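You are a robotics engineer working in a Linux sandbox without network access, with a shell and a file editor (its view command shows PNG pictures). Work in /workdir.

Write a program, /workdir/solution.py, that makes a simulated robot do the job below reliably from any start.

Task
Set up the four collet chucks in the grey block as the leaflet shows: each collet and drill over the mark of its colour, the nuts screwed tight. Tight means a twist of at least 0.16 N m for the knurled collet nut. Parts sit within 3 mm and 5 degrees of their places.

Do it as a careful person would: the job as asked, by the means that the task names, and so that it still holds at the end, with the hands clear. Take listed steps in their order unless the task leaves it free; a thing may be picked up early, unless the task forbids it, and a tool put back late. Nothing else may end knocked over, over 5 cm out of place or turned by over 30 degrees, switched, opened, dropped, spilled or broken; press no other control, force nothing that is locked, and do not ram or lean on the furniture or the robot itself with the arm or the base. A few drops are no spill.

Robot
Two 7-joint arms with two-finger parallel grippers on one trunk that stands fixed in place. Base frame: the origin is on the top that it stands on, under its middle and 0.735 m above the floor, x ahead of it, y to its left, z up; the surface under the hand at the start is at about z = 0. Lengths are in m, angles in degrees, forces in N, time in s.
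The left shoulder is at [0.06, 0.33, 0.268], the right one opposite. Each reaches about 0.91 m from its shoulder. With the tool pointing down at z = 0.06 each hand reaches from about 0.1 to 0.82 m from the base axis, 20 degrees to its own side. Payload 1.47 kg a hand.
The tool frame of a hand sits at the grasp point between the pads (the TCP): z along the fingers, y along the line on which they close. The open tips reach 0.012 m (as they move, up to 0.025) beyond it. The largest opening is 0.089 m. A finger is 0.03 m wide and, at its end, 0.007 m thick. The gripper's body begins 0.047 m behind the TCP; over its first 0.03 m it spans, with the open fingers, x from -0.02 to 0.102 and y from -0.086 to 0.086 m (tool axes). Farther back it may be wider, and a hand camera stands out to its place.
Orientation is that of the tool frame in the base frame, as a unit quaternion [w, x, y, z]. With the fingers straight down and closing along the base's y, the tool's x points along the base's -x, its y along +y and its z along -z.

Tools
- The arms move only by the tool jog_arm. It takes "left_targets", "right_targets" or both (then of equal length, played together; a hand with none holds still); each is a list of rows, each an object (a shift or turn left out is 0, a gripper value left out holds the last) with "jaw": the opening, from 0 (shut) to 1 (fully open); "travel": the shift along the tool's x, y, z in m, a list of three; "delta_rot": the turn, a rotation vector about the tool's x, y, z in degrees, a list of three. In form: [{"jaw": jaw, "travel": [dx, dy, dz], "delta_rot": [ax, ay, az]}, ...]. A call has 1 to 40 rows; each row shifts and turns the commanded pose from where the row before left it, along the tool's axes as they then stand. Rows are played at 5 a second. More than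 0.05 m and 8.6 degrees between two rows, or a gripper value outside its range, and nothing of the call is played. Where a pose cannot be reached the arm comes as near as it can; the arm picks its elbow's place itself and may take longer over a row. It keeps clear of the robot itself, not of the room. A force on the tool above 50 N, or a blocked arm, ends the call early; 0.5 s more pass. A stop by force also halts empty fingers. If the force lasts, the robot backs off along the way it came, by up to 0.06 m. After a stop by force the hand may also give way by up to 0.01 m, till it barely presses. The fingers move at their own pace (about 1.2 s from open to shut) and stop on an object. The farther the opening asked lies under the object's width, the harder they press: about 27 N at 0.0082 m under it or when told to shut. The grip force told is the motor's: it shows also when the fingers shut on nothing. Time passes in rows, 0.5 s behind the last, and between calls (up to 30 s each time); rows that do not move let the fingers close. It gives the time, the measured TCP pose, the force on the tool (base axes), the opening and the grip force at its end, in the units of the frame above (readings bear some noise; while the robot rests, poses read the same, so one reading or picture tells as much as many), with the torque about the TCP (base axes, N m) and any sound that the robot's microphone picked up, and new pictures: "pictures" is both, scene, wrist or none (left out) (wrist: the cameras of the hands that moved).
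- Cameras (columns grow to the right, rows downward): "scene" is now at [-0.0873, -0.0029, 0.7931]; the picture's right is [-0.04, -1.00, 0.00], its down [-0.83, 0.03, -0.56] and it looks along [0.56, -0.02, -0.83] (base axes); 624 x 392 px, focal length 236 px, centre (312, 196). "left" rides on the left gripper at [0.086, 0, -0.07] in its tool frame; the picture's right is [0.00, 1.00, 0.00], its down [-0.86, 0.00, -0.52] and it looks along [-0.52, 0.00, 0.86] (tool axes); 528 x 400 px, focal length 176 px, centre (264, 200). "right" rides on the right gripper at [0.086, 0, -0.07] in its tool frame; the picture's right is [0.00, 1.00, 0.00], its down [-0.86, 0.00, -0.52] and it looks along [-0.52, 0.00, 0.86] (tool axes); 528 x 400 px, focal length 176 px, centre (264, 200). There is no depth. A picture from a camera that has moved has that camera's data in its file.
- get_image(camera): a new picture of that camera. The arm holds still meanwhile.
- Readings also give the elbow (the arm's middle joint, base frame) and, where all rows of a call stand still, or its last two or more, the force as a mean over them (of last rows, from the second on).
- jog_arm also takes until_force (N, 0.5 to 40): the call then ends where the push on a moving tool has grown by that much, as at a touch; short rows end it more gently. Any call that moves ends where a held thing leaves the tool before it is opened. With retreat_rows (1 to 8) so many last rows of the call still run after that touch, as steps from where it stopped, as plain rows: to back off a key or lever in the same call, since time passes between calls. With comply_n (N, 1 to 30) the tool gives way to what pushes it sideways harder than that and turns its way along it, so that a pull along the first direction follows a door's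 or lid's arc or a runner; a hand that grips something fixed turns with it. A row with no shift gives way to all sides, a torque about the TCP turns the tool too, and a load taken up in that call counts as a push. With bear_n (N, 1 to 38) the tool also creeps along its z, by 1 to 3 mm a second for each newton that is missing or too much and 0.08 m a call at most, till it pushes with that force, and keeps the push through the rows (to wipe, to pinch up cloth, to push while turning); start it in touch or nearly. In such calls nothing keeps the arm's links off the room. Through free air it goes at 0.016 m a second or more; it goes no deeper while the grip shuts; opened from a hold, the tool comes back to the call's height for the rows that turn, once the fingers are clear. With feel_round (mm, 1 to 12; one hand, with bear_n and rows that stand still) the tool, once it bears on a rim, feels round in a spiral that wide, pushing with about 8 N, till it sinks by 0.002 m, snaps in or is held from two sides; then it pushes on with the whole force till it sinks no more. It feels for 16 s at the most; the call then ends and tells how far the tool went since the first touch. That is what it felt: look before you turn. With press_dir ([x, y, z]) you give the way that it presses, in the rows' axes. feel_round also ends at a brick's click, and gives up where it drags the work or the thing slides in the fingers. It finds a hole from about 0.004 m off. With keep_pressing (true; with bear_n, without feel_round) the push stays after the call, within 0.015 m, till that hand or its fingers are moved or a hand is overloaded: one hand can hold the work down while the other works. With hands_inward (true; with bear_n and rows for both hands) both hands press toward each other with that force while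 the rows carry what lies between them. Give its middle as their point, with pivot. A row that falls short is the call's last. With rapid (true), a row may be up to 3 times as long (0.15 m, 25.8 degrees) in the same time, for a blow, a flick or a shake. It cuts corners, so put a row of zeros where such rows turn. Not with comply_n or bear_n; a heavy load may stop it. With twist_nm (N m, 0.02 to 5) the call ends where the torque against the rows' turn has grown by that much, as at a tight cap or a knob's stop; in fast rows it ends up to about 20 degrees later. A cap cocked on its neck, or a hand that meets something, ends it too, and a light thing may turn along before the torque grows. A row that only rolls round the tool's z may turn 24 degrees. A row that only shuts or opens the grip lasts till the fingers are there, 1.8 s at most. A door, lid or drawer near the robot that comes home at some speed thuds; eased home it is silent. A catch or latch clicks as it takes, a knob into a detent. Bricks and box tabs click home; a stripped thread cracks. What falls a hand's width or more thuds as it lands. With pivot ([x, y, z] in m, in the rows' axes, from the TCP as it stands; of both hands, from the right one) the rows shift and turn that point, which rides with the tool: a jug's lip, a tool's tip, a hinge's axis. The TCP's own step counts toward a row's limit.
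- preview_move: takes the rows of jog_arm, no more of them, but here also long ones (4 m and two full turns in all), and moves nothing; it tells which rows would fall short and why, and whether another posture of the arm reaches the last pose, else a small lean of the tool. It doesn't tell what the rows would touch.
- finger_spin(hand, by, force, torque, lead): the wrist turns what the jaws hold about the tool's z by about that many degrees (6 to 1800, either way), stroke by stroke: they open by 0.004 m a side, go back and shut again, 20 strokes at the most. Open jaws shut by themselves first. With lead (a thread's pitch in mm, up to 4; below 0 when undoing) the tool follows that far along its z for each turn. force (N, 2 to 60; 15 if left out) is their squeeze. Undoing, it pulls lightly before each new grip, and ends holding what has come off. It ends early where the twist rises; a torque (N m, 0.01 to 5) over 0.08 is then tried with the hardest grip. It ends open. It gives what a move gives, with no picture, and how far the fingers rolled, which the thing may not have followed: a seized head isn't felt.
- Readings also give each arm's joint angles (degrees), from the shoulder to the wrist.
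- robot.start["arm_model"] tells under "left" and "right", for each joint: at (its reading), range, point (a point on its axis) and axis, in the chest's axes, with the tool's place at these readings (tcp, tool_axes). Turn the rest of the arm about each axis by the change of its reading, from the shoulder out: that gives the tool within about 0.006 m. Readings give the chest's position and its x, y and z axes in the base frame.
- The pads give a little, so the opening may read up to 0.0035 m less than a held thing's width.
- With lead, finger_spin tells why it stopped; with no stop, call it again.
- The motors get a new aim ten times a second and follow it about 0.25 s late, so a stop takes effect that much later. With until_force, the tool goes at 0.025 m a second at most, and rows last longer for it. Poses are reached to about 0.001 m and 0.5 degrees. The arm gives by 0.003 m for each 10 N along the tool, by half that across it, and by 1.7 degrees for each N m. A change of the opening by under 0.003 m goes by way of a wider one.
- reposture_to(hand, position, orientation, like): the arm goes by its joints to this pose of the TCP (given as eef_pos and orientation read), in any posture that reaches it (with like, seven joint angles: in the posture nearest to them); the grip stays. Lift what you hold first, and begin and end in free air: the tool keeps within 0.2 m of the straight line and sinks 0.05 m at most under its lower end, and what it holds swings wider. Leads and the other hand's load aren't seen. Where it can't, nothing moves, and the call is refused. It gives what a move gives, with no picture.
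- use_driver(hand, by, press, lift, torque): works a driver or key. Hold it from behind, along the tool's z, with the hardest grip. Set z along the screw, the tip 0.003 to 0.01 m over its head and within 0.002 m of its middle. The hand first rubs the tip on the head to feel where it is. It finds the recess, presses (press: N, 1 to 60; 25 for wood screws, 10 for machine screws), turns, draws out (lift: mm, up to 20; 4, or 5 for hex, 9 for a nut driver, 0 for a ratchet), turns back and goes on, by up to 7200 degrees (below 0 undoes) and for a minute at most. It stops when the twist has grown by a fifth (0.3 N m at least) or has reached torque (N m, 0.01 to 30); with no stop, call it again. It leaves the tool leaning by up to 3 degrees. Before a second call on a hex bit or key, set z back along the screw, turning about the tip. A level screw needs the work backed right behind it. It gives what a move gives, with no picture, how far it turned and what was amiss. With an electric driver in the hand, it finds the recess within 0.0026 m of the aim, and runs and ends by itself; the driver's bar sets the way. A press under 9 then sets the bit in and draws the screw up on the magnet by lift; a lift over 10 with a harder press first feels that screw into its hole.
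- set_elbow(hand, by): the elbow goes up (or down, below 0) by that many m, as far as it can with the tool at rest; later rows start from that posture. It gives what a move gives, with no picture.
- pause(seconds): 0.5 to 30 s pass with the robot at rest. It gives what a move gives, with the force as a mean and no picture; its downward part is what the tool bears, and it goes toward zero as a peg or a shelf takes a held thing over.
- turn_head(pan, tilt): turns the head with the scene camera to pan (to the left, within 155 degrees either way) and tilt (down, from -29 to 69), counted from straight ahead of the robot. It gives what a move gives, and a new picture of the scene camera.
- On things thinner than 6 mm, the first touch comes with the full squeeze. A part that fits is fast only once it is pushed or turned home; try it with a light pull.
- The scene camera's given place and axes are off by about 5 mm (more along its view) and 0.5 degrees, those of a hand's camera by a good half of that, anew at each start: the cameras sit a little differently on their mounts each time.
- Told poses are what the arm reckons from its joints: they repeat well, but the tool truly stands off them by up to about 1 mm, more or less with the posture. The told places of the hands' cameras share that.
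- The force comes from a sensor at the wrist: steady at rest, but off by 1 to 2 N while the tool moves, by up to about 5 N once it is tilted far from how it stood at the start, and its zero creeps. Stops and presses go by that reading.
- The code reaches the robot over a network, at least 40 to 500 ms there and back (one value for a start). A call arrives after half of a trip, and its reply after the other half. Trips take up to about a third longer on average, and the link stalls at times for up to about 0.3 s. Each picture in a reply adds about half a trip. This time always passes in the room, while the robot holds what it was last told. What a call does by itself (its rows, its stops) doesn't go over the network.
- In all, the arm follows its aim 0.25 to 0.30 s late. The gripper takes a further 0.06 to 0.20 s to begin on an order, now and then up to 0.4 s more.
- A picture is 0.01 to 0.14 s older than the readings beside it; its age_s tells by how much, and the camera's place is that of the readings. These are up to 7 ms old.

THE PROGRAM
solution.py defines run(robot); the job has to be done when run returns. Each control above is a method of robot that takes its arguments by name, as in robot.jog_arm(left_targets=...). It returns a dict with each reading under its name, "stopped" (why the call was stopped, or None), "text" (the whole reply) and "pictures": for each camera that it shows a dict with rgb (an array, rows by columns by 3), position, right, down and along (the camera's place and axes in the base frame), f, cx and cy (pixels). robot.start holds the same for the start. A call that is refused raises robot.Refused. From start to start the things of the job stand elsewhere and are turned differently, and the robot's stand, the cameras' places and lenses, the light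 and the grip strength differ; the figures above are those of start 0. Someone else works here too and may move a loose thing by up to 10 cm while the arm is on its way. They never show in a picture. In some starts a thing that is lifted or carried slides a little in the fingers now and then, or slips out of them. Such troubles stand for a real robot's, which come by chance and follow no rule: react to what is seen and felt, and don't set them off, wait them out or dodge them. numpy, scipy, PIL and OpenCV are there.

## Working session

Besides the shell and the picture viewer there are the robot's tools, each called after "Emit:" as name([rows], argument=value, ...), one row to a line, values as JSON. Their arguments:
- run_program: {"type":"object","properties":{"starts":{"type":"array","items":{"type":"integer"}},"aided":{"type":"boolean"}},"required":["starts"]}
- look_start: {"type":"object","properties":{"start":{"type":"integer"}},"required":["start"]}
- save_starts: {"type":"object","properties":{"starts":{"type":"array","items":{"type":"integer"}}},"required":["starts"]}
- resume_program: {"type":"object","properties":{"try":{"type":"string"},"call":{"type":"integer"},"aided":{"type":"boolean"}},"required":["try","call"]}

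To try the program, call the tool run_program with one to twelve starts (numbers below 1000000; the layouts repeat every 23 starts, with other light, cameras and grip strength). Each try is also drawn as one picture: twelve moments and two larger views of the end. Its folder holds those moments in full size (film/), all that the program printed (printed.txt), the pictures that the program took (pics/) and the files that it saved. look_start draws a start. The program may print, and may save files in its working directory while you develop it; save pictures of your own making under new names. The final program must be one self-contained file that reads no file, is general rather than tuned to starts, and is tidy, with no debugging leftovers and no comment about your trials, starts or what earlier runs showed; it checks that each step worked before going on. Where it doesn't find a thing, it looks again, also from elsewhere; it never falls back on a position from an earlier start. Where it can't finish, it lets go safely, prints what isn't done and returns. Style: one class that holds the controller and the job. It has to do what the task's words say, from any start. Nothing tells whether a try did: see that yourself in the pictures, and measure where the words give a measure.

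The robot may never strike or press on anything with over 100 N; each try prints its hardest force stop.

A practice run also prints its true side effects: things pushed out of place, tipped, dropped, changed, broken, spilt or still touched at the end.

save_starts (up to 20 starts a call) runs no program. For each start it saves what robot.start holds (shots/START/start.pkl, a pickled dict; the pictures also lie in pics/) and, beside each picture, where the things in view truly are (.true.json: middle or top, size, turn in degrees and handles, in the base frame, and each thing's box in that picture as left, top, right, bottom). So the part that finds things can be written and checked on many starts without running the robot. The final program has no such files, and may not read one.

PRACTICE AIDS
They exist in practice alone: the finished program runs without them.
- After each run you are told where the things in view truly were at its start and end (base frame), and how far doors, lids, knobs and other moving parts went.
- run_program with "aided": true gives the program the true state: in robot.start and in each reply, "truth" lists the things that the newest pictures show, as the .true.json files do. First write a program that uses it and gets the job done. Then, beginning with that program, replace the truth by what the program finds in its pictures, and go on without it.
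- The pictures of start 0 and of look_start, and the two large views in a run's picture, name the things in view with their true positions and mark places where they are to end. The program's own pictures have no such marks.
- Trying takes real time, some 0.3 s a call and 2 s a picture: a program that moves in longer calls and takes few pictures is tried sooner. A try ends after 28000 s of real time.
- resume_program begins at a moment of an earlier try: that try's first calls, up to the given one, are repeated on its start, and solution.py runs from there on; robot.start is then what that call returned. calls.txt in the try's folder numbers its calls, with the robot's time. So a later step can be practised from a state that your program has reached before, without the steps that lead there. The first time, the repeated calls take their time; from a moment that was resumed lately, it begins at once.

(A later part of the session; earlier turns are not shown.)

Emit:
run_program(starts=[1035,1036,1037,1038,1039,1040,1041,1042,1043,1044,1045,1046])

```text
start 1035: the program ran to its end; ended at 1227 s after 714 calls; force stops 0; side effects: none; picture: runs/043_start1035/film.png
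truly, at the start (base frame, m): collet chuck middle [0.496, -0.284, 0.048], turned -176.0 degrees; six millimetre collet middle [0.476, 0.22, 0.018], turned 105.0 degrees; six millimetre drill middle [0.377, 0.282, 0.05], turned 116.0 degrees; collet chuck middle [0.462, -0.207, 0.048], turned 134.0 degrees; eight millimetre collet middle [0.539, 0.255, 0.018], turned 128.0 degrees; eight millimetre drill middle [0.343, 0.351, 0.053], turned 116.0 degrees; collet chuck middle [0.422, -0.316, 0.048], turned -146.0 degrees; ten millimetre collet middle [0.537, 0.426, 0.018], turned 56.0 degrees; ten millimetre drill middle [0.394, 0.248, 0.056], turned 116.0 degrees; collet chuck middle [0.389, -0.24, 0.048], turned 79.0 degrees; twelve millimetre collet middle [0.536, 0.309, 0.018], turned 114.0 degrees; twelve millimetre drill middle [0.36, 0.317, 0.059], turned 116.0 degrees; knurled collet nut middle [0.538, -0.102, 0.012], turned 16.0 degrees; knurled collet nut middle [0.482, -0.032, 0.012], turned 26.0 degrees; knurled collet nut middle [0.543, 0.04, 0.012], turned -29.0 degrees; knurled collet nut middle [0.556, 0.148, 0.012], turned 22.0 degrees
truly, at the end (base frame, m): collet chuck middle [0.41, 0.002, 0.049], turned -92.0 degrees; six millimetre collet middle [0.41, -0.073, 0.088], turned 112.0 degrees; six millimetre drill middle [0.41, -0.073, 0.115], turned 135.0 degrees; collet chuck middle [0.41, 0.152, 0.049], turned 88.0 degrees; eight millimetre collet middle [0.41, 0.002, 0.088], turned 160.0 degrees; eight millimetre drill middle [0.41, 0.002, 0.118], turned 134.0 degrees; collet chuck middle [0.41, -0.073, 0.049], turned -92.0 degrees; ten millimetre collet middle [0.41, 0.077, 0.088], turned 69.0 degrees; ten millimetre drill middle [0.41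, 0.077, 0.121], turned 126.0 degrees; collet chuck middle [0.41, 0.077, 0.049], turned 88.0 degrees; twelve millimetre collet middle [0.41, 0.152, 0.088], turned 124.0 degrees; twelve millimetre drill middle [0.409, 0.152, 0.124], turned 125.0 degrees; knurled collet nut middle [0.41, -0.073, 0.094], turned 5.0 degrees; knurled collet nut middle [0.41, 0.002, 0.094], turned 13.0 degrees; knurled collet nut middle [0.41, 0.077, 0.094], turned -99.0 degrees; knurled collet nut middle [0.41, 0.152, 0.094], turned 30.0 degrees
All four chucks are set up and their nuts are tight.

start 1036: the program ran to its end; ended at 1319 s after 718 calls; force stops 0; side effects: none; picture: runs/043_start1036/film.png
truly, at the start (base frame, m): collet chuck middle [0.493, -0.28, 0.048], turned 127.0 degrees; six millimetre collet middle [0.56, 0.243, 0.018], turned 80.0 degrees; six millimetre drill middle [0.341, 0.365, 0.05], turned 106.0 degrees; collet chuck middle [0.539, -0.21, 0.048], turned 77.0 degrees; eight millimetre collet middle [0.469, 0.41, 0.018], turned 91.0 degrees; eight millimetre drill middle [0.32, 0.438, 0.053], turned 106.0 degrees; collet chuck middle [0.426, -0.236, 0.048], turned 157.0 degrees; ten millimetre collet middle [0.546, 0.303, 0.018], turned 107.0 degrees; ten millimetre drill middle [0.351, 0.329, 0.056], turned 106.0 degrees; collet chuck middle [0.472, -0.166, 0.048], turned 22.0 degrees; twelve millimetre collet middle [0.37, 0.207, 0.018], turned 71.0 degrees; twelve millimetre drill middle [0.33, 0.402, 0.059], turned 106.0 degrees; knurled collet nut middle [0.484, -0.076, 0.012], turned 13.0 degrees; knurled collet nut middle [0.467, 0.012, 0.012], turned 23.0 degrees; knurled collet nut middle [0.549, 0.048, 0.012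], turned -16.0 degrees; knurled collet nut middle [0.532, 0.121, 0.012], turned 34.0 degrees
truly, at the end (base frame, m): collet chuck middle [0.41, -0.073, 0.049], turned 88.0 degrees; six millimetre collet middle [0.41, -0.073, 0.088], turned 87.0 degrees; six millimetre drill middle [0.41, -0.073, 0.115], turned 143.0 degrees; collet chuck middle [0.41, 0.077, 0.049], turned 88.0 degrees; eight millimetre collet middle [0.41, 0.002, 0.088], turned 105.0 degrees; eight millimetre drill middle [0.409, 0.002, 0.118], turned 135.0 degrees; collet chuck middle [0.41, 0.002, 0.049], turned 88.0 degrees; ten millimetre collet middle [0.41, 0.077, 0.088], turned 115.0 degrees; ten millimetre drill middle [0.409, 0.077, 0.121], turned 115.0 degrees; collet chuck middle [0.41, 0.153, 0.049], turned 88.0 degrees; twelve millimetre collet middle [0.41, 0.153, 0.088], turned -45.0 degrees; twelve millimetre drill middle [0.41, 0.153, 0.124], turned 113.0 degrees; knurled collet nut middle [0.41, -0.073, 0.094], turned 3.0 degrees; knurled collet nut middle [0.41, 0.002, 0.094], turned 23.0 degrees; knurled collet nut middle [0.41, 0.077, 0.094], turned -87.0 degrees; knurled collet nut middle [0.41, 0.153, 0.094], turned 42.0 degrees
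All four chucks are set up and their nuts are tight.

start 1037: the program ran to its end; ended at 1262 s after 723 calls; force stops 0; side effects: none; picture: runs/043_start1037/film.png
truly, at the start (base frame, m): collet chuck middle [0.448, -0.313, 0.048], turned 155.0 degrees; six millimetre collet middle [0.461, 0.225, 0.018], turned 120.0 degrees; six millimetre drill middle [0.299, 0.341, 0.05], turned 101.0 degrees; collet chuck middle [0.455, -0.229, 0.048], turned 105.0 degrees; eight millimetre collet middle [0.489, 0.34, 0.018], turned 74.0 degrees; eight millimetre drill middle [0.284, 0.415, 0.053], turned 101.0 degrees; collet chuck middle [0.368, -0.306, 0.048], turned -175.0 degrees; ten millimetre collet middle [0.554, 0.374, 0.018], turned 71.0 degrees; ten millimetre drill middle [0.306, 0.304, 0.056], turned 101.0 degrees; collet chuck middle [0.375, -0.223, 0.048], turned 50.0 degrees; twelve millimetre collet middle [0.526, 0.29, 0.018], turned 81.0 degrees; twelve millimetre drill middle [0.291, 0.378, 0.059], turned 101.0 degrees; knurled collet nut middle [0.518, -0.071, 0.012], turned 6.0 degrees; knurled collet nut middle [0.527, -0.007, 0.012], turned 10.0 degrees; knurled collet nut middle [0.488, 0.082, 0.012], turned 3.0 degrees; knurled collet nut middle [0.537, 0.184, 0.012], turned -28.0 degrees
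truly, at the end (base frame, m): collet chuck middle [0.41, -0.073, 0.049], turned 88.0 degrees; six millimetre collet middle [0.41, -0.072, 0.088], turned 105.0 degrees; six millimetre drill middle [0.41, -0.073, 0.115], turned 164.0 degrees; collet chuck middle [0.41, 0.077, 0.049], turned 88.0 degrees; eight millimetre collet middle [0.41, 0.002, 0.088], turned 80.0 degrees; eight millimetre drill middle [0.41, 0.002, 0.118], turned 59.0 degrees; collet chuck middle [0.41, 0.002, 0.049], turned -92.0 degrees; ten millimetre collet middle [0.41, 0.077, 0.088], turned 76.0 degrees; ten millimetre drill middle [0.409, 0.077, 0.121], turned 109.0 degrees; collet chuck middle [0.41, 0.152, 0.049], turned 88.0 degrees; twelve millimetre collet middle [0.409, 0.152, 0.088], turned 90.0 degrees; twelve millimetre drill middle [0.409, 0.152, 0.124], turned 110.0 degrees; knurled collet nut middle [0.41, -0.073, 0.094], turned -5.0 degrees; knurled collet nut middle [0.41, 0.002, 0.094], turned -62.0 degrees; knurled collet nut middle [0.41, 0.077, 0.094], turned 12.0 degrees; knurled collet nut middle [0.41, 0.152, 0.094], turned -18.0 degrees
All four chucks are set up and their nuts are tight.

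start 1038: the program ran to its end; ended at 1547 s after 735 calls; force stops 0; side effects: none; picture: runs/043_start1038/film.png
truly, at the start (base frame, m): collet chuck middle [0.507, -0.275, 0.048], turned 150.0 degrees; six millimetre collet middle [0.563, 0.285, 0.018], turned 82.0 degrees; six millimetre drill middle [0.373, 0.365, 0.05], turned 97.0 degrees; collet chuck middle [0.522, -0.192, 0.048], turned 100.0 degrees; eight millimetre collet middle [0.51, 0.325, 0.018], turned 86.0 degrees; eight millimetre drill middle [0.364, 0.44, 0.053], turned 97.0 degrees; collet chuck middle [0.428, -0.26, 0.048], turned 180.0 degrees; ten millimetre collet middle [0.468, 0.342, 0.018], turned 92.0 degrees; ten millimetre drill middle [0.378, 0.327, 0.056], turned 97.0 degrees; collet chuck middle [0.443, -0.178, 0.048], turned 45.0 degrees; twelve millimetre collet middle [0.44, 0.27, 0.018], turned 63.0 degrees; twelve millimetre drill middle [0.368, 0.403, 0.059], turned 97.0 degrees; knurled collet nut middle [0.549, -0.096, 0.012], turned -32.0 degrees; knurled collet nut middle [0.541, -0.005, 0.012], turned 8.0 degrees; knurled collet nut middle [0.471, 0.158, 0.012], turned 5.0 degrees; knurled collet nut middle [0.555, 0.106, 0.012], turned -39.0 degrees
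truly, at the end (base frame, m): collet chuck middle [0.41, -0.072, 0.049], turned 88.0 degrees; six millimetre collet middle [0.409, -0.072, 0.088], turned 92.0 degrees; six millimetre drill middle [0.409, -0.072, 0.115], turned 137.0 degrees; collet chuck middle [0.41, 0.078, 0.049], turned 88.0 degrees; eight millimetre collet middle [0.41, 0.002, 0.088], turned 94.0 degrees; eight millimetre drill middle [0.41, 0.002, 0.118], turned 134.0 degrees; collet chuck middle [0.41, 0.003, 0.049], turned 88.0 degrees; ten millimetre collet middle [0.41, 0.078, 0.088], turned 106.0 degrees; ten millimetre drill middle [0.409, 0.078, 0.121], turned 105.0 degrees; collet chuck middle [0.41, 0.153, 0.049], turned 88.0 degrees; twelve millimetre collet middle [0.41, 0.153, 0.088], turned 76.0 degrees; twelve millimetre drill middle [0.409, 0.153, 0.124], turned 106.0 degrees; knurled collet nut middle [0.41, -0.072, 0.094], turned -44.0 degrees; knurled collet nut middle [0.41, 0.003, 0.094], turned 73.0 degrees; knurled collet nut middle [0.41, 0.153, 0.094], turned 11.0 degrees; knurled collet nut middle [0.41, 0.078, 0.094], turned -31.0 degrees
All four chucks are set up and their nuts are tight.

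start 1039: the program ran to its end; ended at 1255 s after 721 calls; force stops 0; side effects: none; picture: runs/043_start1039/film.png
truly, at the start (base frame, m): collet chuck middle [0.49, -0.284, 0.048], turned 160.0 degrees; six millimetre collet middle [0.563, 0.228, 0.018], turned 80.0 degrees; six millimetre drill middle [0.364, 0.339, 0.05], turned 112.0 degrees; collet chuck middle [0.49, -0.2, 0.048], turned 110.0 degrees; eight millimetre collet middle [0.459, 0.354, 0.018], turned 97.0 degrees; eight millimetre drill middle [0.336, 0.409, 0.053], turned 112.0 degrees; collet chuck middle [0.41, -0.285, 0.048], turned -170.0 degrees; ten millimetre collet middle [0.531, 0.392, 0.018], turned 114.0 degrees; ten millimetre drill middle [0.379, 0.303, 0.056], turned 112.0 degrees; collet chuck middle [0.41, -0.201, 0.048], turned 55.0 degrees; twelve millimetre collet middle [0.393, 0.227, 0.018], turned 106.0 degrees; twelve millimetre drill middle [0.35, 0.374, 0.059], turned 112.0 degrees; knurled collet nut middle [0.489, -0.101, 0.012], turned -19.0 degrees; knurled collet nut middle [0.511, -0.019, 0.012], turned 26.0 degrees; knurled collet nut middle [0.524, 0.057, 0.012], turned 0.0 degrees; knurled collet nut middle [0.466, 0.216, 0.012], turned -15.0 degrees
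truly, at the end (base frame, m): collet chuck middle [0.41, 0.003, 0.049], turned 88.0 degrees; six millimetre collet middle [0.409, -0.073, 0.088], turned 87.0 degrees; six millimetre drill middle [0.409, -0.072, 0.115], turned 140.0 degrees; collet chuck middle [0.41, 0.152, 0.049], turned 88.0 degrees; eight millimetre collet middle [0.41, 0.003, 0.088], turned 103.0 degrees; eight millimetre drill middle [0.41, 0.002, 0.118], turned 139.0 degrees; collet chuck middle [0.41, -0.073, 0.049], turned -92.0 degrees; ten millimetre collet middle [0.41, 0.077, 0.088], turned 121.0 degrees; ten millimetre drill middle [0.41, 0.077, 0.121], turned 120.0 degrees; collet chuck middle [0.41, 0.078, 0.049], turned 88.0 degrees; twelve millimetre collet middle [0.41, 0.152, 0.088], turned 25.0 degrees; twelve millimetre drill middle [0.41, 0.151, 0.124], turned 120.0 degrees; knurled collet nut middle [0.41, -0.073, 0.094], turned -31.0 degrees; knurled collet nut middle [0.41, 0.003, 0.094], turned 95.0 degrees; knurled collet nut middle [0.41, 0.078, 0.094], turned -71.0 degrees; knurled collet nut middle [0.41, 0.152, 0.094], turned -26.0 degrees
All four chucks are set up and their nuts are tight.

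start 1040: the program ran to its end; ended at 1234 s after 705 calls; force stops 0; side effects: none; picture: runs/043_start1040/film.png
truly, at the start (base frame, m): collet chuck middle [0.5, -0.249, 0.048], turned -177.0 degrees; six millimetre collet middle [0.557, 0.207, 0.018], turned 110.0 degrees; six millimetre drill middle [0.345, 0.374, 0.05], turned 61.0 degrees; collet chuck middle [0.468, -0.172, 0.048], turned 133.0 degrees; eight millimetre collet middle [0.472, 0.377, 0.018], turned 70.0 degrees; eight millimetre drill middle [0.382, 0.441, 0.053], turned 61.0 degrees; collet chuck middle [0.427, -0.28, 0.048], turned -147.0 degrees; ten millimetre collet middle [0.522, 0.383, 0.018], turned 89.0 degrees; ten millimetre drill middle [0.327, 0.341, 0.056], turned 61.0 degrees; collet chuck middle [0.394, -0.203, 0.048], turned 78.0 degrees; twelve millimetre collet middle [0.381, 0.218, 0.018], turned 76.0 degrees; twelve millimetre drill middle [0.363, 0.407, 0.059], turned 61.0 degrees; knurled collet nut middle [0.553, -0.093, 0.012], turned -4.0 degrees; knurled collet nut middle [0.487, -0.057, 0.012], turned 9.0 degrees; knurled collet nut middle [0.546, 0.008, 0.012], turned 13.0 degrees; knurled collet nut middle [0.478, 0.207, 0.012], turned -12.0 degrees
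truly, at the end (base frame, m): collet chuck middle [0.41, 0.003, 0.049], turned -92.0 degrees; six millimetre collet middle [0.409, -0.072, 0.088], turned 119.0 degrees; six millimetre drill middle [0.409, -0.072, 0.115], turned 39.0 degrees; collet chuck middle [0.41, 0.152, 0.049], turned 88.0 degrees; eight millimetre collet middle [0.41, 0.003, 0.088], turned 74.0 degrees; eight millimetre drill middle [0.41, 0.002, 0.118], turned 41.0 degrees; collet chuck middle [0.41, -0.072, 0.049], turned -92.0 degrees; ten millimetre collet middle [0.41, 0.077, 0.088], turned 101.0 degrees; ten millimetre drill middle [0.41, 0.077, 0.121], turned 71.0 degrees; collet chuck middle [0.41, 0.078, 0.049], turned 88.0 degrees; twelve millimetre collet middle [0.41, 0.152, 0.088], turned -19.0 degrees; twelve millimetre drill middle [0.41, 0.152, 0.124], turned 70.0 degrees; knurled collet nut middle [0.41, -0.072, 0.094], turned 65.0 degrees; knurled collet nut middle [0.41, 0.003, 0.094], turned 2.0 degrees; knurled collet nut middle [0.41, 0.078, 0.094], turned -57.0 degrees; knurled collet nut middle [0.41, 0.152, 0.094], turned -4.0 degrees
All four chucks are set up and their nuts are tight.

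start 1041: the program ran to its end; ended at 1304 s after 705 calls; force stops 0; side effects: none; picture: runs/043_start1041/film.png
truly, at the start (base frame, m): collet chuck middle [0.402, -0.358, 0.048], turned 128.0 degrees; six millimetre collet middle [0.569, 0.262, 0.018], turned 114.0 degrees; collet chuck middle [0.446, -0.287, 0.048], turned 78.0 degrees; eight millimetre collet middle [0.488, 0.389, 0.018], turned 107.0 degrees; eight millimetre drill middle [0.297, 0.427, 0.053], turned 78.0 degrees; collet chuck middle [0.334, -0.316, 0.048], turned 158.0 degrees; ten millimetre collet middle [0.419, 0.44, 0.018], turned 119.0 degrees; ten millimetre drill middle [0.274, 0.315, 0.056], turned 78.0 degrees; collet chuck middle [0.378, -0.245, 0.048], turned 23.0 degrees; twelve millimetre collet middle [0.468, 0.336, 0.018], turned 108.0 degrees; twelve millimetre drill middle [0.29, 0.389, 0.059], turned 78.0 degrees; knurled collet nut middle [0.526, -0.114, 0.012], turned 18.0 degrees; knurled collet nut middle [0.505, -0.033, 0.012], turned 14.0 degrees; knurled collet nut middle [0.549, 0.092, 0.012], turned 10.0 degrees; knurled collet nut middle [0.427, 0.243, 0.012], turned -8.0 degrees; chuck board middle [0.39, -0.301, 0.017], turned 58.0 degrees
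truly, at the end (base frame, m): collet chuck middle [0.41, -0.072, 0.049], turned 88.0 degrees; six millimetre collet middle [0.409, -0.072, 0.088], turned 122.0 degrees; six millimetre drill middle [0.409, -0.072, 0.115], turned 107.0 degrees; collet chuck middle [0.41, 0.077, 0.049], turned 88.0 degrees; eight millimetre collet middle [0.41, 0.002, 0.088], turned 128.0 degrees; eight millimetre drill middle [0.409, 0.002, 0.118], turned 56.0 degrees; collet chuck middle [0.41, 0.002, 0.049], turned 88.0 degrees; ten millimetre collet middle [0.41, 0.077, 0.088], turned 134.0 degrees; ten millimetre drill middle [0.409, 0.077, 0.121], turned 88.0 degrees; collet chuck middle [0.41, 0.152, 0.049], turned 88.0 degrees; twelve millimetre collet middle [0.409, 0.152, 0.088], turned 116.0 degrees; twelve millimetre drill middle [0.409, 0.152, 0.124], turned 86.0 degrees; knurled collet nut middle [0.41, -0.072, 0.094], turned 6.0 degrees; knurled collet nut middle [0.41, 0.002, 0.094], turned 72.0 degrees; knurled collet nut middle [0.41, 0.077, 0.094], turned -61.0 degrees; knurled collet nut middle [0.41, 0.152, 0.094], turned -36.0 degrees
All four chucks are set up and their nuts are tight.

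start 1042: the program ran to its end; ended at 1323 s after 743 calls; force stops 0; side effects: none; picture: runs/043_start1042/film.png
truly, at the start (base frame, m): collet chuck middle [0.433, -0.406, 0.048], turned -166.0 degrees; six millimetre collet middle [0.541, 0.094, 0.018], turned 95.0 degrees; six millimetre drill middle [0.371, 0.187, 0.05], turned 89.0 degrees; collet chuck middle [0.386, -0.337, 0.048], turned 144.0 degrees; eight millimetre collet middle [0.499, 0.149, 0.018], turned 101.0 degrees; eight millimetre drill middle [0.373, 0.263, 0.053], turned 89.0 degrees; collet chuck middle [0.366, -0.451, 0.048], turned -136.0 degrees; ten millimetre collet middle [0.507, 0.221, 0.018], turned 66.0 degrees; ten millimetre drill middle [0.37, 0.149, 0.056], turned 89.0 degrees; collet chuck middle [0.319, -0.381, 0.048], turned 89.0 degrees; twelve millimetre collet middle [0.434, 0.232, 0.018], turned 77.0 degrees; twelve millimetre drill middle [0.372, 0.225, 0.059], turned 89.0 degrees; knurled collet nut middle [0.531, -0.201, 0.012], turned 28.0 degrees; knurled collet nut middle [0.467, -0.085, 0.012], turned 22.0 degrees; knurled collet nut middle [0.552, -0.108, 0.012], turned 19.0 degrees; knurled collet nut middle [0.502, 0.002, 0.012], turned 28.0 degrees
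truly, at the end (base frame, m): collet chuck middle [0.41, -0.097, 0.049], turned -92.0 degrees; six millimetre collet middle [0.41, -0.172, 0.088], turned 104.0 degrees; six millimetre drill middle [0.41, -0.172, 0.115], turned 137.0 degrees; collet chuck middle [0.41, 0.052, 0.049], turned 88.0 degrees; eight millimetre collet middle [0.41, -0.097, 0.088], turned 105.0 degrees; eight millimetre drill middle [0.41, -0.097, 0.118], turned 136.0 degrees; collet chuck middle [0.41, -0.173, 0.049], turned -92.0 degrees; ten millimetre collet middle [0.41, -0.022, 0.088], turned 74.0 degrees; ten millimetre drill middle [0.41, -0.022, 0.121], turned 98.0 degrees; collet chuck middle [0.41, -0.022, 0.049], turned 88.0 degrees; twelve millimetre collet middle [0.41, 0.053, 0.088], turned 86.0 degrees; twelve millimetre drill middle [0.409, 0.053, 0.124], turned 97.0 degrees; knurled collet nut middle [0.41, -0.173, 0.094], turned 14.0 degrees; knurled collet nut middle [0.41, -0.022, 0.094], turned 21.0 degrees; knurled collet nut middle [0.41, -0.097, 0.094], turned 8.0 degrees; knurled collet nut middle [0.41, 0.052, 0.094], turned 76.0 degrees
The chuck for the blue mark: stopped in row 1 (right hand): the held thing left the tool; the commanded pose is now the measured one
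All four chucks are set up and their nuts are tight.

start 1043: the program ran to its end; ended at 1623 s after 775 calls; force stops 0; side effects: none; picture: runs/043_start1043/film.png
truly, at the start (base frame, m): collet chuck middle [0.542, -0.267, 0.048], turned 168.0 degrees; six millimetre collet middle [0.549, 0.306, 0.018], turned 67.0 degrees; six millimetre drill middle [0.253, 0.342, 0.05], turned 71.0 degrees; collet chuck middle [0.53, -0.184, 0.048], turned 118.0 degrees; eight millimetre collet middle [0.419, 0.363, 0.018], turned 52.0 degrees; eight millimetre drill middle [0.278, 0.414, 0.053], turned 71.0 degrees; collet chuck middle [0.463, -0.279, 0.048], turned -162.0 degrees; ten millimetre collet middle [0.441, 0.413, 0.018], turned 108.0 degrees; ten millimetre drill middle [0.24, 0.306, 0.056], turned 71.0 degrees; collet chuck middle [0.451, -0.196, 0.048], turned 63.0 degrees; twelve millimetre collet middle [0.431, 0.294, 0.018], turned 64.0 degrees; twelve millimetre drill middle [0.265, 0.378, 0.059], turned 71.0 degrees; knurled collet nut middle [0.542, -0.092, 0.012], turned -14.0 degrees; knurled collet nut middle [0.471, 0.007, 0.012], turned -26.0 degrees; knurled collet nut middle [0.544, 0.037, 0.012], turned -28.0 degrees; knurled collet nut middle [0.557, 0.116, 0.012], turned -10.0 degrees
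truly, at the end (base frame, m): collet chuck middle [0.41, 0.003, 0.049], turned 88.0 degrees; six millimetre collet middle [0.41, -0.073, 0.088], turned 74.0 degrees; six millimetre drill middle [0.409, -0.073, 0.115], turned 110.0 degrees; collet chuck middle [0.41, 0.152, 0.049], turned 88.0 degrees; eight millimetre collet middle [0.41, 0.003, 0.088], turned 44.0 degrees; eight millimetre drill middle [0.41, 0.003, 0.118], turned 59.0 degrees; collet chuck middle [0.41, -0.073, 0.049], turned -92.0 degrees; ten millimetre collet middle [0.41, 0.077, 0.088], turned 110.0 degrees; ten millimetre drill middle [0.41, 0.077, 0.121], turned 79.0 degrees; collet chuck middle [0.41, 0.077, 0.049], turned 88.0 degrees; twelve millimetre collet middle [0.41, 0.152, 0.088], turned 77.0 degrees; twelve millimetre drill middle [0.409, 0.152, 0.124], turned 78.0 degrees; knurled collet nut middle [0.41, -0.073, 0.094], turned -84.0 degrees; knurled collet nut middle [0.41, 0.003, 0.094], turned -24.0 degrees; knurled collet nut middle [0.41, 0.077, 0.094], turned -102.0 degrees; knurled collet nut middle [0.41, 0.152, 0.094], turned -3.0 degrees
The nut for the yellow mark: stopped in row 1 (left hand): the held thing left the tool; the commanded pose is now the measured one
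The nut for the red mark: stopped in row 4 (right hand): the held thing left the tool; the commanded pose is now the measured one
The nut for the red mark: it is no longer where it was seen
All four chucks are set up and their nuts are tight.

start 1044: the program ran to its end; ended at 1514 s after 844 calls; force stops 0; side effects: none; picture: runs/043_start1044/film.png
truly, at the start (base frame, m): collet chuck middle [0.45, -0.371, 0.048], turned -169.0 degrees; six millimetre collet middle [0.566, 0.156, 0.018], turned 66.0 degrees; six millimetre drill middle [0.357, 0.194, 0.05], turned 84.0 degrees; collet chuck middle [0.408, -0.298, 0.048], turned 141.0 degrees; eight millimetre collet middle [0.432, 0.324, 0.018], turned 100.0 degrees; eight millimetre drill middle [0.365, 0.27, 0.053], turned 84.0 degrees; collet chuck middle [0.382, -0.411, 0.048], turned -139.0 degrees; ten millimetre collet middle [0.498, 0.334, 0.018], turned 110.0 degrees; ten millimetre drill middle [0.353, 0.157, 0.056], turned 84.0 degrees; collet chuck middle [0.339, -0.339, 0.048], turned 86.0 degrees; twelve millimetre collet middle [0.512, 0.11, 0.018], turned 54.0 degrees; twelve millimetre drill middle [0.361, 0.232, 0.059], turned 84.0 degrees; knurled collet nut middle [0.536, -0.172, 0.012], turned -20.0 degrees; knurled collet nut middle [0.467, -0.157, 0.012], turned -11.0 degrees; knurled collet nut middle [0.532, -0.076, 0.012], turned -28.0 degrees; knurled collet nut middle [0.512, 0.012, 0.012], turned -8.0 degrees
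truly, at the end (base frame, m): collet chuck middle [0.41, -0.097, 0.049], turned -92.0 degrees; six millimetre collet middle [0.41, -0.172, 0.088], turned -45.0 degrees; six millimetre drill middle [0.41, -0.172, 0.115], turned 142.0 degrees; collet chuck middle [0.41, 0.053, 0.049], turned 88.0 degrees; eight millimetre collet middle [0.41, -0.097, 0.088], turned 104.0 degrees; eight millimetre drill middle [0.41, -0.097, 0.118], turned 140.0 degrees; collet chuck middle [0.41, -0.172, 0.049], turned -92.0 degrees; ten millimetre collet middle [0.41, -0.022, 0.088], turned 126.0 degrees; ten millimetre drill middle [0.41, -0.022, 0.121], turned 92.0 degrees; collet chuck middle [0.41, -0.022, 0.049], turned 88.0 degrees; twelve millimetre collet middle [0.41, 0.053, 0.088], turned 62.0 degrees; twelve millimetre drill middle [0.41, 0.054, 0.124], turned 92.0 degrees; knurled collet nut middle [0.41, -0.172, 0.094], turned -30.0 degrees; knurled collet nut middle [0.41, -0.097, 0.094], turned -10.0 degrees; knurled collet nut middle [0.41, -0.022, 0.094], turned -40.0 degrees; knurled collet nut middle [0.41, 0.053, 0.094], turned -80.0 degrees
The collet for the red mark: stopped in row 7 (left hand): the held thing left the tool; the commanded pose is now the measured one
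The collet for the red mark: stopped in row 1 (right hand): the held thing left the tool; the commanded pose is now the measured one
The collet for the green mark: it is no longer where it was seen
All four chucks are set up and their nuts are tight.

start 1045: the program ran to its end; ended at 1299 s after 713 calls; force stops 0; side effects: none; picture: runs/043_start1045/film.png
truly, at the start (base frame, m): collet chuck middle [0.473, -0.323, 0.048], turned -175.0 degrees; six millimetre collet middle [0.523, 0.217, 0.018], turned 98.0 degrees; six millimetre drill middle [0.325, 0.3, 0.05], turned 86.0 degrees; collet chuck middle [0.437, -0.246, 0.048], turned 135.0 degrees; eight millimetre collet middle [0.49, 0.365, 0.018], turned 68.0 degrees; eight millimetre drill middle [0.331, 0.376, 0.053], turned 86.0 degrees; collet chuck middle [0.4, -0.356, 0.048], turned -145.0 degrees; ten millimetre collet middle [0.434, 0.411, 0.018], turned 83.0 degrees; ten millimetre drill middle [0.322, 0.262, 0.056], turned 86.0 degrees; collet chuck middle [0.365, -0.28, 0.048], turned 80.0 degrees; twelve millimetre collet middle [0.525, 0.264, 0.018], turned 113.0 degrees; twelve millimetre drill middle [0.328, 0.338, 0.059], turned 86.0 degrees; knurled collet nut middle [0.468, 0.032, 0.012], turned 9.0 degrees; knurled collet nut middle [0.547, 0.016, 0.012], turned 13.0 degrees; knurled collet nut middle [0.538, 0.083, 0.012], turned -23.0 degrees; knurled collet nut middle [0.483, 0.151, 0.012], turned 5.0 degrees
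truly, at the end (base frame, m): collet chuck middle [0.41, 0.002, 0.049], turned -92.0 degrees; six millimetre collet middle [0.41, -0.072, 0.088], turned 148.0 degrees; six millimetre drill middle [0.41, -0.072, 0.115], turned 144.0 degrees; collet chuck middle [0.41, 0.152, 0.049], turned 88.0 degrees; eight millimetre collet middle [0.41, 0.003, 0.088], turned 73.0 degrees; eight millimetre drill middle [0.41, 0.003, 0.118], turned 144.0 degrees; collet chuck middle [0.41, -0.072, 0.049], turned -92.0 degrees; ten millimetre collet middle [0.41, 0.078, 0.088], turned 92.0 degrees; ten millimetre drill middle [0.409, 0.078, 0.121], turned 93.0 degrees; collet chuck middle [0.41, 0.077, 0.049], turned 88.0 degrees; twelve millimetre collet middle [0.41, 0.152, 0.088], turned 123.0 degrees; twelve millimetre drill middle [0.41, 0.152, 0.124], turned 94.0 degrees; knurled collet nut middle [0.41, 0.002, 0.094], turned 8.0 degrees; knurled collet nut middle [0.41, -0.072, 0.094], turned -48.0 degrees; knurled collet nut middle [0.41, 0.077, 0.094], turned -95.0 degrees; knurled collet nut middle [0.41, 0.152, 0.094], turned 13.0 degrees
All four chucks are set up and their nuts are tight.

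start 1046: the program ran to its end; ended at 1590 s after 789 calls; force stops 0; side effects: none; picture: runs/043_start1046/film.png
truly, at the start (base frame, m): collet chuck middle [0.512, -0.258, 0.048], turned 172.0 degrees; six millimetre collet middle [0.529, 0.234, 0.018], turned 93.0 degrees; six millimetre drill middle [0.375, 0.298, 0.05], turned 97.0 degrees; collet chuck middle [0.495, -0.176, 0.048], turned 122.0 degrees; eight millimetre collet middle [0.443, 0.396, 0.018], turned 99.0 degrees; eight millimetre drill middle [0.366, 0.373, 0.053], turned 97.0 degrees; collet chuck middle [0.434, -0.274, 0.048], turned -158.0 degrees; ten millimetre collet middle [0.538, 0.314, 0.018], turned 54.0 degrees; ten millimetre drill middle [0.38, 0.26, 0.056], turned 97.0 degrees; collet chuck middle [0.417, -0.192, 0.048], turned 67.0 degrees; twelve millimetre collet middle [0.577, 0.165, 0.018], turned 82.0 degrees; twelve millimetre drill middle [0.371, 0.335, 0.059], turned 97.0 degrees; knurled collet nut middle [0.48, -0.09, 0.012], turned -16.0 degrees; knurled collet nut middle [0.487, -0.014, 0.012], turned -23.0 degrees; knurled collet nut middle [0.502, 0.078, 0.012], turned -4.0 degrees; knurled collet nut middle [0.511, 0.141, 0.012], turned -6.0 degrees
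truly, at the end (base frame, m): collet chuck middle [0.41, 0.003, 0.049], turned 88.0 degrees; six millimetre collet middle [0.41, -0.072, 0.088], turned 103.0 degrees; six millimetre drill middle [0.41, -0.073, 0.115], turned 124.0 degrees; collet chuck middle [0.41, 0.153, 0.049], turned 88.0 degrees; eight millimetre collet middle [0.41, 0.002, 0.088], turned -121.0 degrees; eight millimetre drill middle [0.41, 0.002, 0.118], turned 134.0 degrees; collet chuck middle [0.41, -0.072, 0.049], turned -92.0 degrees; ten millimetre collet middle [0.41, 0.077, 0.088], turned 63.0 degrees; ten millimetre drill middle [0.41, 0.077, 0.121], turned 105.0 degrees; collet chuck middle [0.41, 0.078, 0.049], turned 88.0 degrees; twelve millimetre collet middle [0.41, 0.152, 0.088], turned 90.0 degrees; twelve millimetre drill middle [0.41, 0.152, 0.124], turned 106.0 degrees; knurled collet nut middle [0.41, -0.072, 0.094], turned -28.0 degrees; knurled collet nut middle [0.41, 0.003, 0.094], turned -35.0 degrees; knurled collet nut middle [0.41, 0.078, 0.094], turned 4.0 degrees; knurled collet nut middle [0.41, 0.153, 0.094], turned -37.0 degrees
The collet for the yellow mark: stopped in row 1 (left hand): the held thing left the tool; the commanded pose is now the measured one
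The collet for the yellow mark: it is no longer where it was seen
The collet for the yellow mark: stopped in row 1 (left hand): the held thing left the tool; the commanded pose is now the measured one
All four chucks are set up and their nuts are tight.
```

```bash
cd /workdir && cp solution.py good_043.py && cp -r src src_v9 && ls runs/043_start1044 runs/043_start1044/film && cat runs/043_start1044/printed.txt && tail -5 runs/043_start1044/calls.txt; tail -60 runs/042_start13/log.txt | cut -c1-200
```

```text
runs/043_start1044:
calls.txt
film
film.png
pics
printed.txt
solution.py

runs/043_start1044/film:
00_0s.png
01_42s.png
02_79s.png
03_150s.png
04_236s.png
05_365s.png
06_509s.png
07_707s.png
08_874s.png
09_1077s.png
10_1259s.png
11_1514s.png
The collet for the red mark: stopped in row 7 (left hand): the held thing left the tool; the commanded pose is now the measured one
The collet for the red mark: stopped in row 1 (right hand): the held thing left the tool; the commanded pose is now the measured one
The collet for the green mark: it is no longer where it was seen
All four chucks are set up and their nuts are tight.
840 1508.2 s jog_arm
841 1508.4 s get_image
842 1510.1 s jog_arm
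843 1512.1 s reposture_to
844 1513.4 s jog_arm
1093 2156.6 leaflet 11.380000114440918 [127.0, -46.0, 265.0] 0.8
1109 2179.1 blobs dark [0.39, 0.27, 0.27, 0.25]
1109 2179.1 spot nut None [(0.35, 12), (0.27, 10), (0.23, 12)]
1109 2179.1 stock 12.09 {('nut', None): 1} []
1127 2218.9 blobs dark [0.42, 0.29, 0.27, 0.25]
1127 2218.9 spot nut None [(0.36, 14), (0.34, 11), (0.33, 9), (0.29, 10), (0.21, 11)]
1127 2218.9 stock 11.82 {('nut', None): 1} []
1147 2258.3 blobs dark [0.44, 0.3, 0.27, 0.25]
1147 2258.3 spot nut None [(0.36, 14), (0.34, 11), (0.29, 10), (0.26, 9), (0.24, 12)]
1147 2258.3 stock 12.64 {('nut', None): 1} []
1165 2297.1 blobs dark [0.44, 0.3, 0.27, 0.26]
1165 2297.1 spot nut None [(0.36, 14), (0.26, 9), (0.24, 12)]
1165 2297.1 stock 12.51 {('nut', None): 1} []
1173 2319.8 blobs dark [0.45, 0.3, 0.27, 0.26]
1173 2319.8 spot nut None [(0.36, 14), (0.26, 9), (0.24, 12)]
1173 2319.8 stock 13.4 {('nut', None): 1} []
1173 2319.8 TROUBLE RuntimeError: it was not found ['set_all', 'search']
1174 2334.4 == recovered v275
1191 2355.3 blobs dark [0.36, 0.25, 0.25, 0.22]
1191 2355.3 spot nut None [(0.36, 26), (0.34, 25)]
1191 2355.3 stock 8.39 {('nut', None): 1} []
1195 2370.9 leaflet 11.279999732971191 [127.0, -42.0, 265.0] 0.8
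1211 2396.3 blobs dark [0.39, 0.27, 0.26, 0.25]
1211 2396.3 spot nut None [(0.32, 12), (0.22, 11)]
1211 2396.3 stock 12.42 {('nut', None): 1} []
1229 2438.8 blobs dark [0.42, 0.3, 0.26, 0.25]
1229 2438.8 spot nut None [(0.37, 10), (0.31, 13), (0.3, 11), (0.29, 15), (0.21, 13)]
1229 2438.8 stock 12.3 {('nut', None): 1} []
1249 2478.0 blobs dark [0.43, 0.3, 0.26, 0.25]
1249 2478.0 spot nut None [(0.37, 10), (0.33, 21), (0.32, 14), (0.31, 16), (0.3, 16), (0.3, 11)]
1249 2478.0 stock 12.28 {('nut', None): 1} []
1267 2514.4 blobs dark [0.44, 0.31, 0.26, 0.26]
1267 2514.4 spot nut None [(0.37, 10), (0.32, 14), (0.31, 16), (0.3, 11)]
1267 2514.4 stock 12.65 {('nut', None): 1} []
1275 2535.8 blobs dark [0.45, 0.31, 0.26, 0.26]
1275 2535.8 spot nut None [(0.37, 10), (0.32, 14), (0.31, 16), (0.3, 11)]
1275 2535.8 stock 11.34 {('nut', None): 1} []
1275 2535.8 TROUBLE RuntimeError: it was not found ['set_all', 'search']
1276 2549.2 == recovered v299
1293 2570.1 blobs dark [0.36, 0.26, 0.25, 0.23]
1293 2570.1 spot nut None [(0.35, 26), (0.27, 20)]
1293 2570.1 stock 9.77 {('nut', None): 1} []
1297 2586.8 leaflet 11.319999694824219 [124.0, -46.0, 265.0] 0.8
1313 2613.0 blobs dark [0.39, 0.27, 0.27, 0.25]
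1313 2613.0 spot nut None [(0.31, 11), (0.3, 11)]
1313 2613.0 stock 11.55 {('nut', None): 1} []
1331 2653.5 blobs dark [0.42, 0.29, 0.27, 0.25]
1331 2653.5 spot nut None [(0.35, 26), (0.33, 14), (0.32, 8), (0.28, 21)]
1331 2653.5 stock 11.54 {('nut', None): 1} []
1351 2694.3 blobs dark [0.44, 0.29, 0.26, 0.25]
1351 2694.3 spot nut None [(0.35, 26), (0.33, 14), (0.33, 9), (0.28, 21), (0.27, 14)]
1351 2694.3 stock 13.68 {('nut', None): 1} []
1369 2730.5 blobs dark [0.44, 0.3, 0.26, 0.26]
1369 2730.5 spot nut None [(0.33, 14), (0.33, 9), (0.27, 14)]
1369 2730.5 stock 12.8 {('nut', None): 1} []
1377 2753.4 blobs dark [0.45, 0.3, 0.26, 0.26]
1377 2753.4 spot nut None [(0.33, 14), (0.33, 9), (0.27, 14)]
1377 2753.4 stock 13.07 {('nut', None): 1} []
1377 2753.4 TROUBLE RuntimeError: it was not found ['set_all', 'search']
1378 2768.5 == recovered v323
```

View /workdir/runs/043_start1044/film.png

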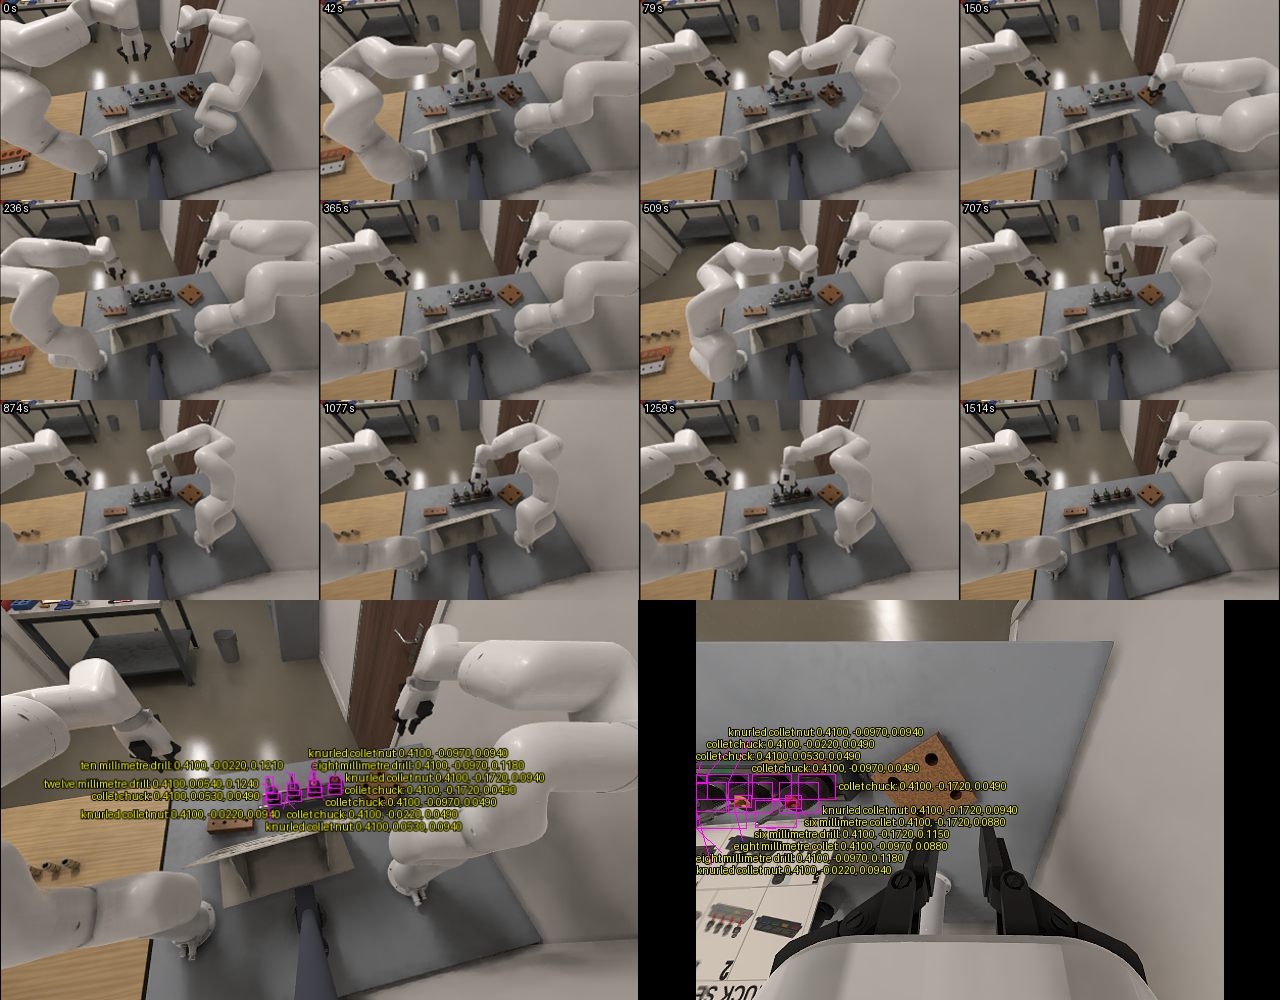

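```bash
cd /workdir && grep -n -E "==|TROUBLE|DROP|drop" runs/042_start13/log.txt | cut -c1-150 | tail -50
```

```text
211: 325  602.7 == bring chuck green v085
221: 350  667.6 == bring chuck yellow v091
223: 354  673.0 TROUBLE RuntimeError: it is no longer where it was seen ['set_all', 'bring', 'bring', 'bring', 'pick', 'pick', 'pick', 'come_round']
224: 355  675.2 == recovered v092
253: 384  738.0 == bring chuck yellow v100
259: 404  802.6 == bring chuck red v103
277: 434  850.9 == bring chuck blue v111
290: 451  883.9 == bring chuck blue v115
298: 467  938.4 TROUBLE RuntimeError: there is no room to set it in ['set_all', 'bring', 'bring', 'bring', 'set_in', 'insert', 'line_up', 'seating_yaw
300: 473  955.5 == recovered v119
312: 484  970.2 == bring chuck blue v123
318: 500 1001.2 == bring collet red v126
325: 517 1032.2 == bring collet yellow v130
332: 535 1062.8 == bring collet green v134
336: 548 1085.3 DROP collet green [489.9, 126.8, 58.1] [([0.491, 0.181, 0.018], 0)]
337: 548 1085.3 TROUBLE RuntimeError: stopped: the held thing left the tool; the commanded pose is now the measured one ['set_all', 'bring', 'bring', 
338: 550 1091.3 == recovered v136
349: 560 1101.5 == bring collet green v140
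356: 577 1129.3 == bring collet blue v144
363: 595 1159.5 == bring drill red v148
369: 613 1197.3 == bring drill yellow v151
375: 629 1230.9 == bring drill green v154
381: 644 1261.4 == bring drill blue v157
386: 657 1281.5 DROP drill blue [490.5, 152.45, 215.8] [([0.491, 0.151, 0.054], 0)]
387: 657 1281.5 TROUBLE RuntimeError: stopped: the held thing left the tool; the commanded pose is now the measured one ['set_all', 'bring', 'bring', 
388: 658 1285.5 == recovered v159
398: 669 1298.7 == bring drill blue v163
443: 733 1375.2 TROUBLE RuntimeError: it did not go into its seat ['set_all', 'bring', 'bring', 'bring', 'set_in', 'insert']
445: 741 1394.7 == recovered v179
456: 752 1408.9 == bring drill blue v183
463: 770 1466.2 == bring nut blue v187
468: 786 1488.3 DROP nut None [468.8, 27.72, 79.66] []
469: 786 1488.3 TROUBLE RuntimeError: stopped: the held thing left the tool; the commanded pose is now the measured one ['set_all', 'bring', 'bring', 
470: 788 1494.3 == recovered v189
488: 829 1572.3 == bring nut blue v197
495: 846 1619.9 == bring nut green v200
502: 862 1654.3 == bring nut yellow v203
508: 878 1681.7 DROP nut None [445.88, -22.51, 193.7] [([0.523, -0.038, 0.012], 180)]
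509: 878 1681.7 TROUBLE RuntimeError: stopped: the held thing left the tool; the commanded pose is now the measured one ['set_all', 'bring', 'bring', 
510: 879 1685.7 == recovered v205
520: 913 1749.0 == bring nut yellow v213
535: 952 1840.2 == bring nut yellow v223
561:1071 2100.8 TROUBLE RuntimeError: it was not found ['set_all', 'search']
562:1072 2115.8 == recovered v251
582:1173 2319.8 TROUBLE RuntimeError: it was not found ['set_all', 'search']
583:1174 2334.4 == recovered v275
603:1275 2535.8 TROUBLE RuntimeError: it was not found ['set_all', 'search']
604:1276 2549.2 == recovered v299
624:1377 2753.4 TROUBLE RuntimeError: it was not found ['set_all', 'search']
625:1378 2768.5 == recovered v323
```

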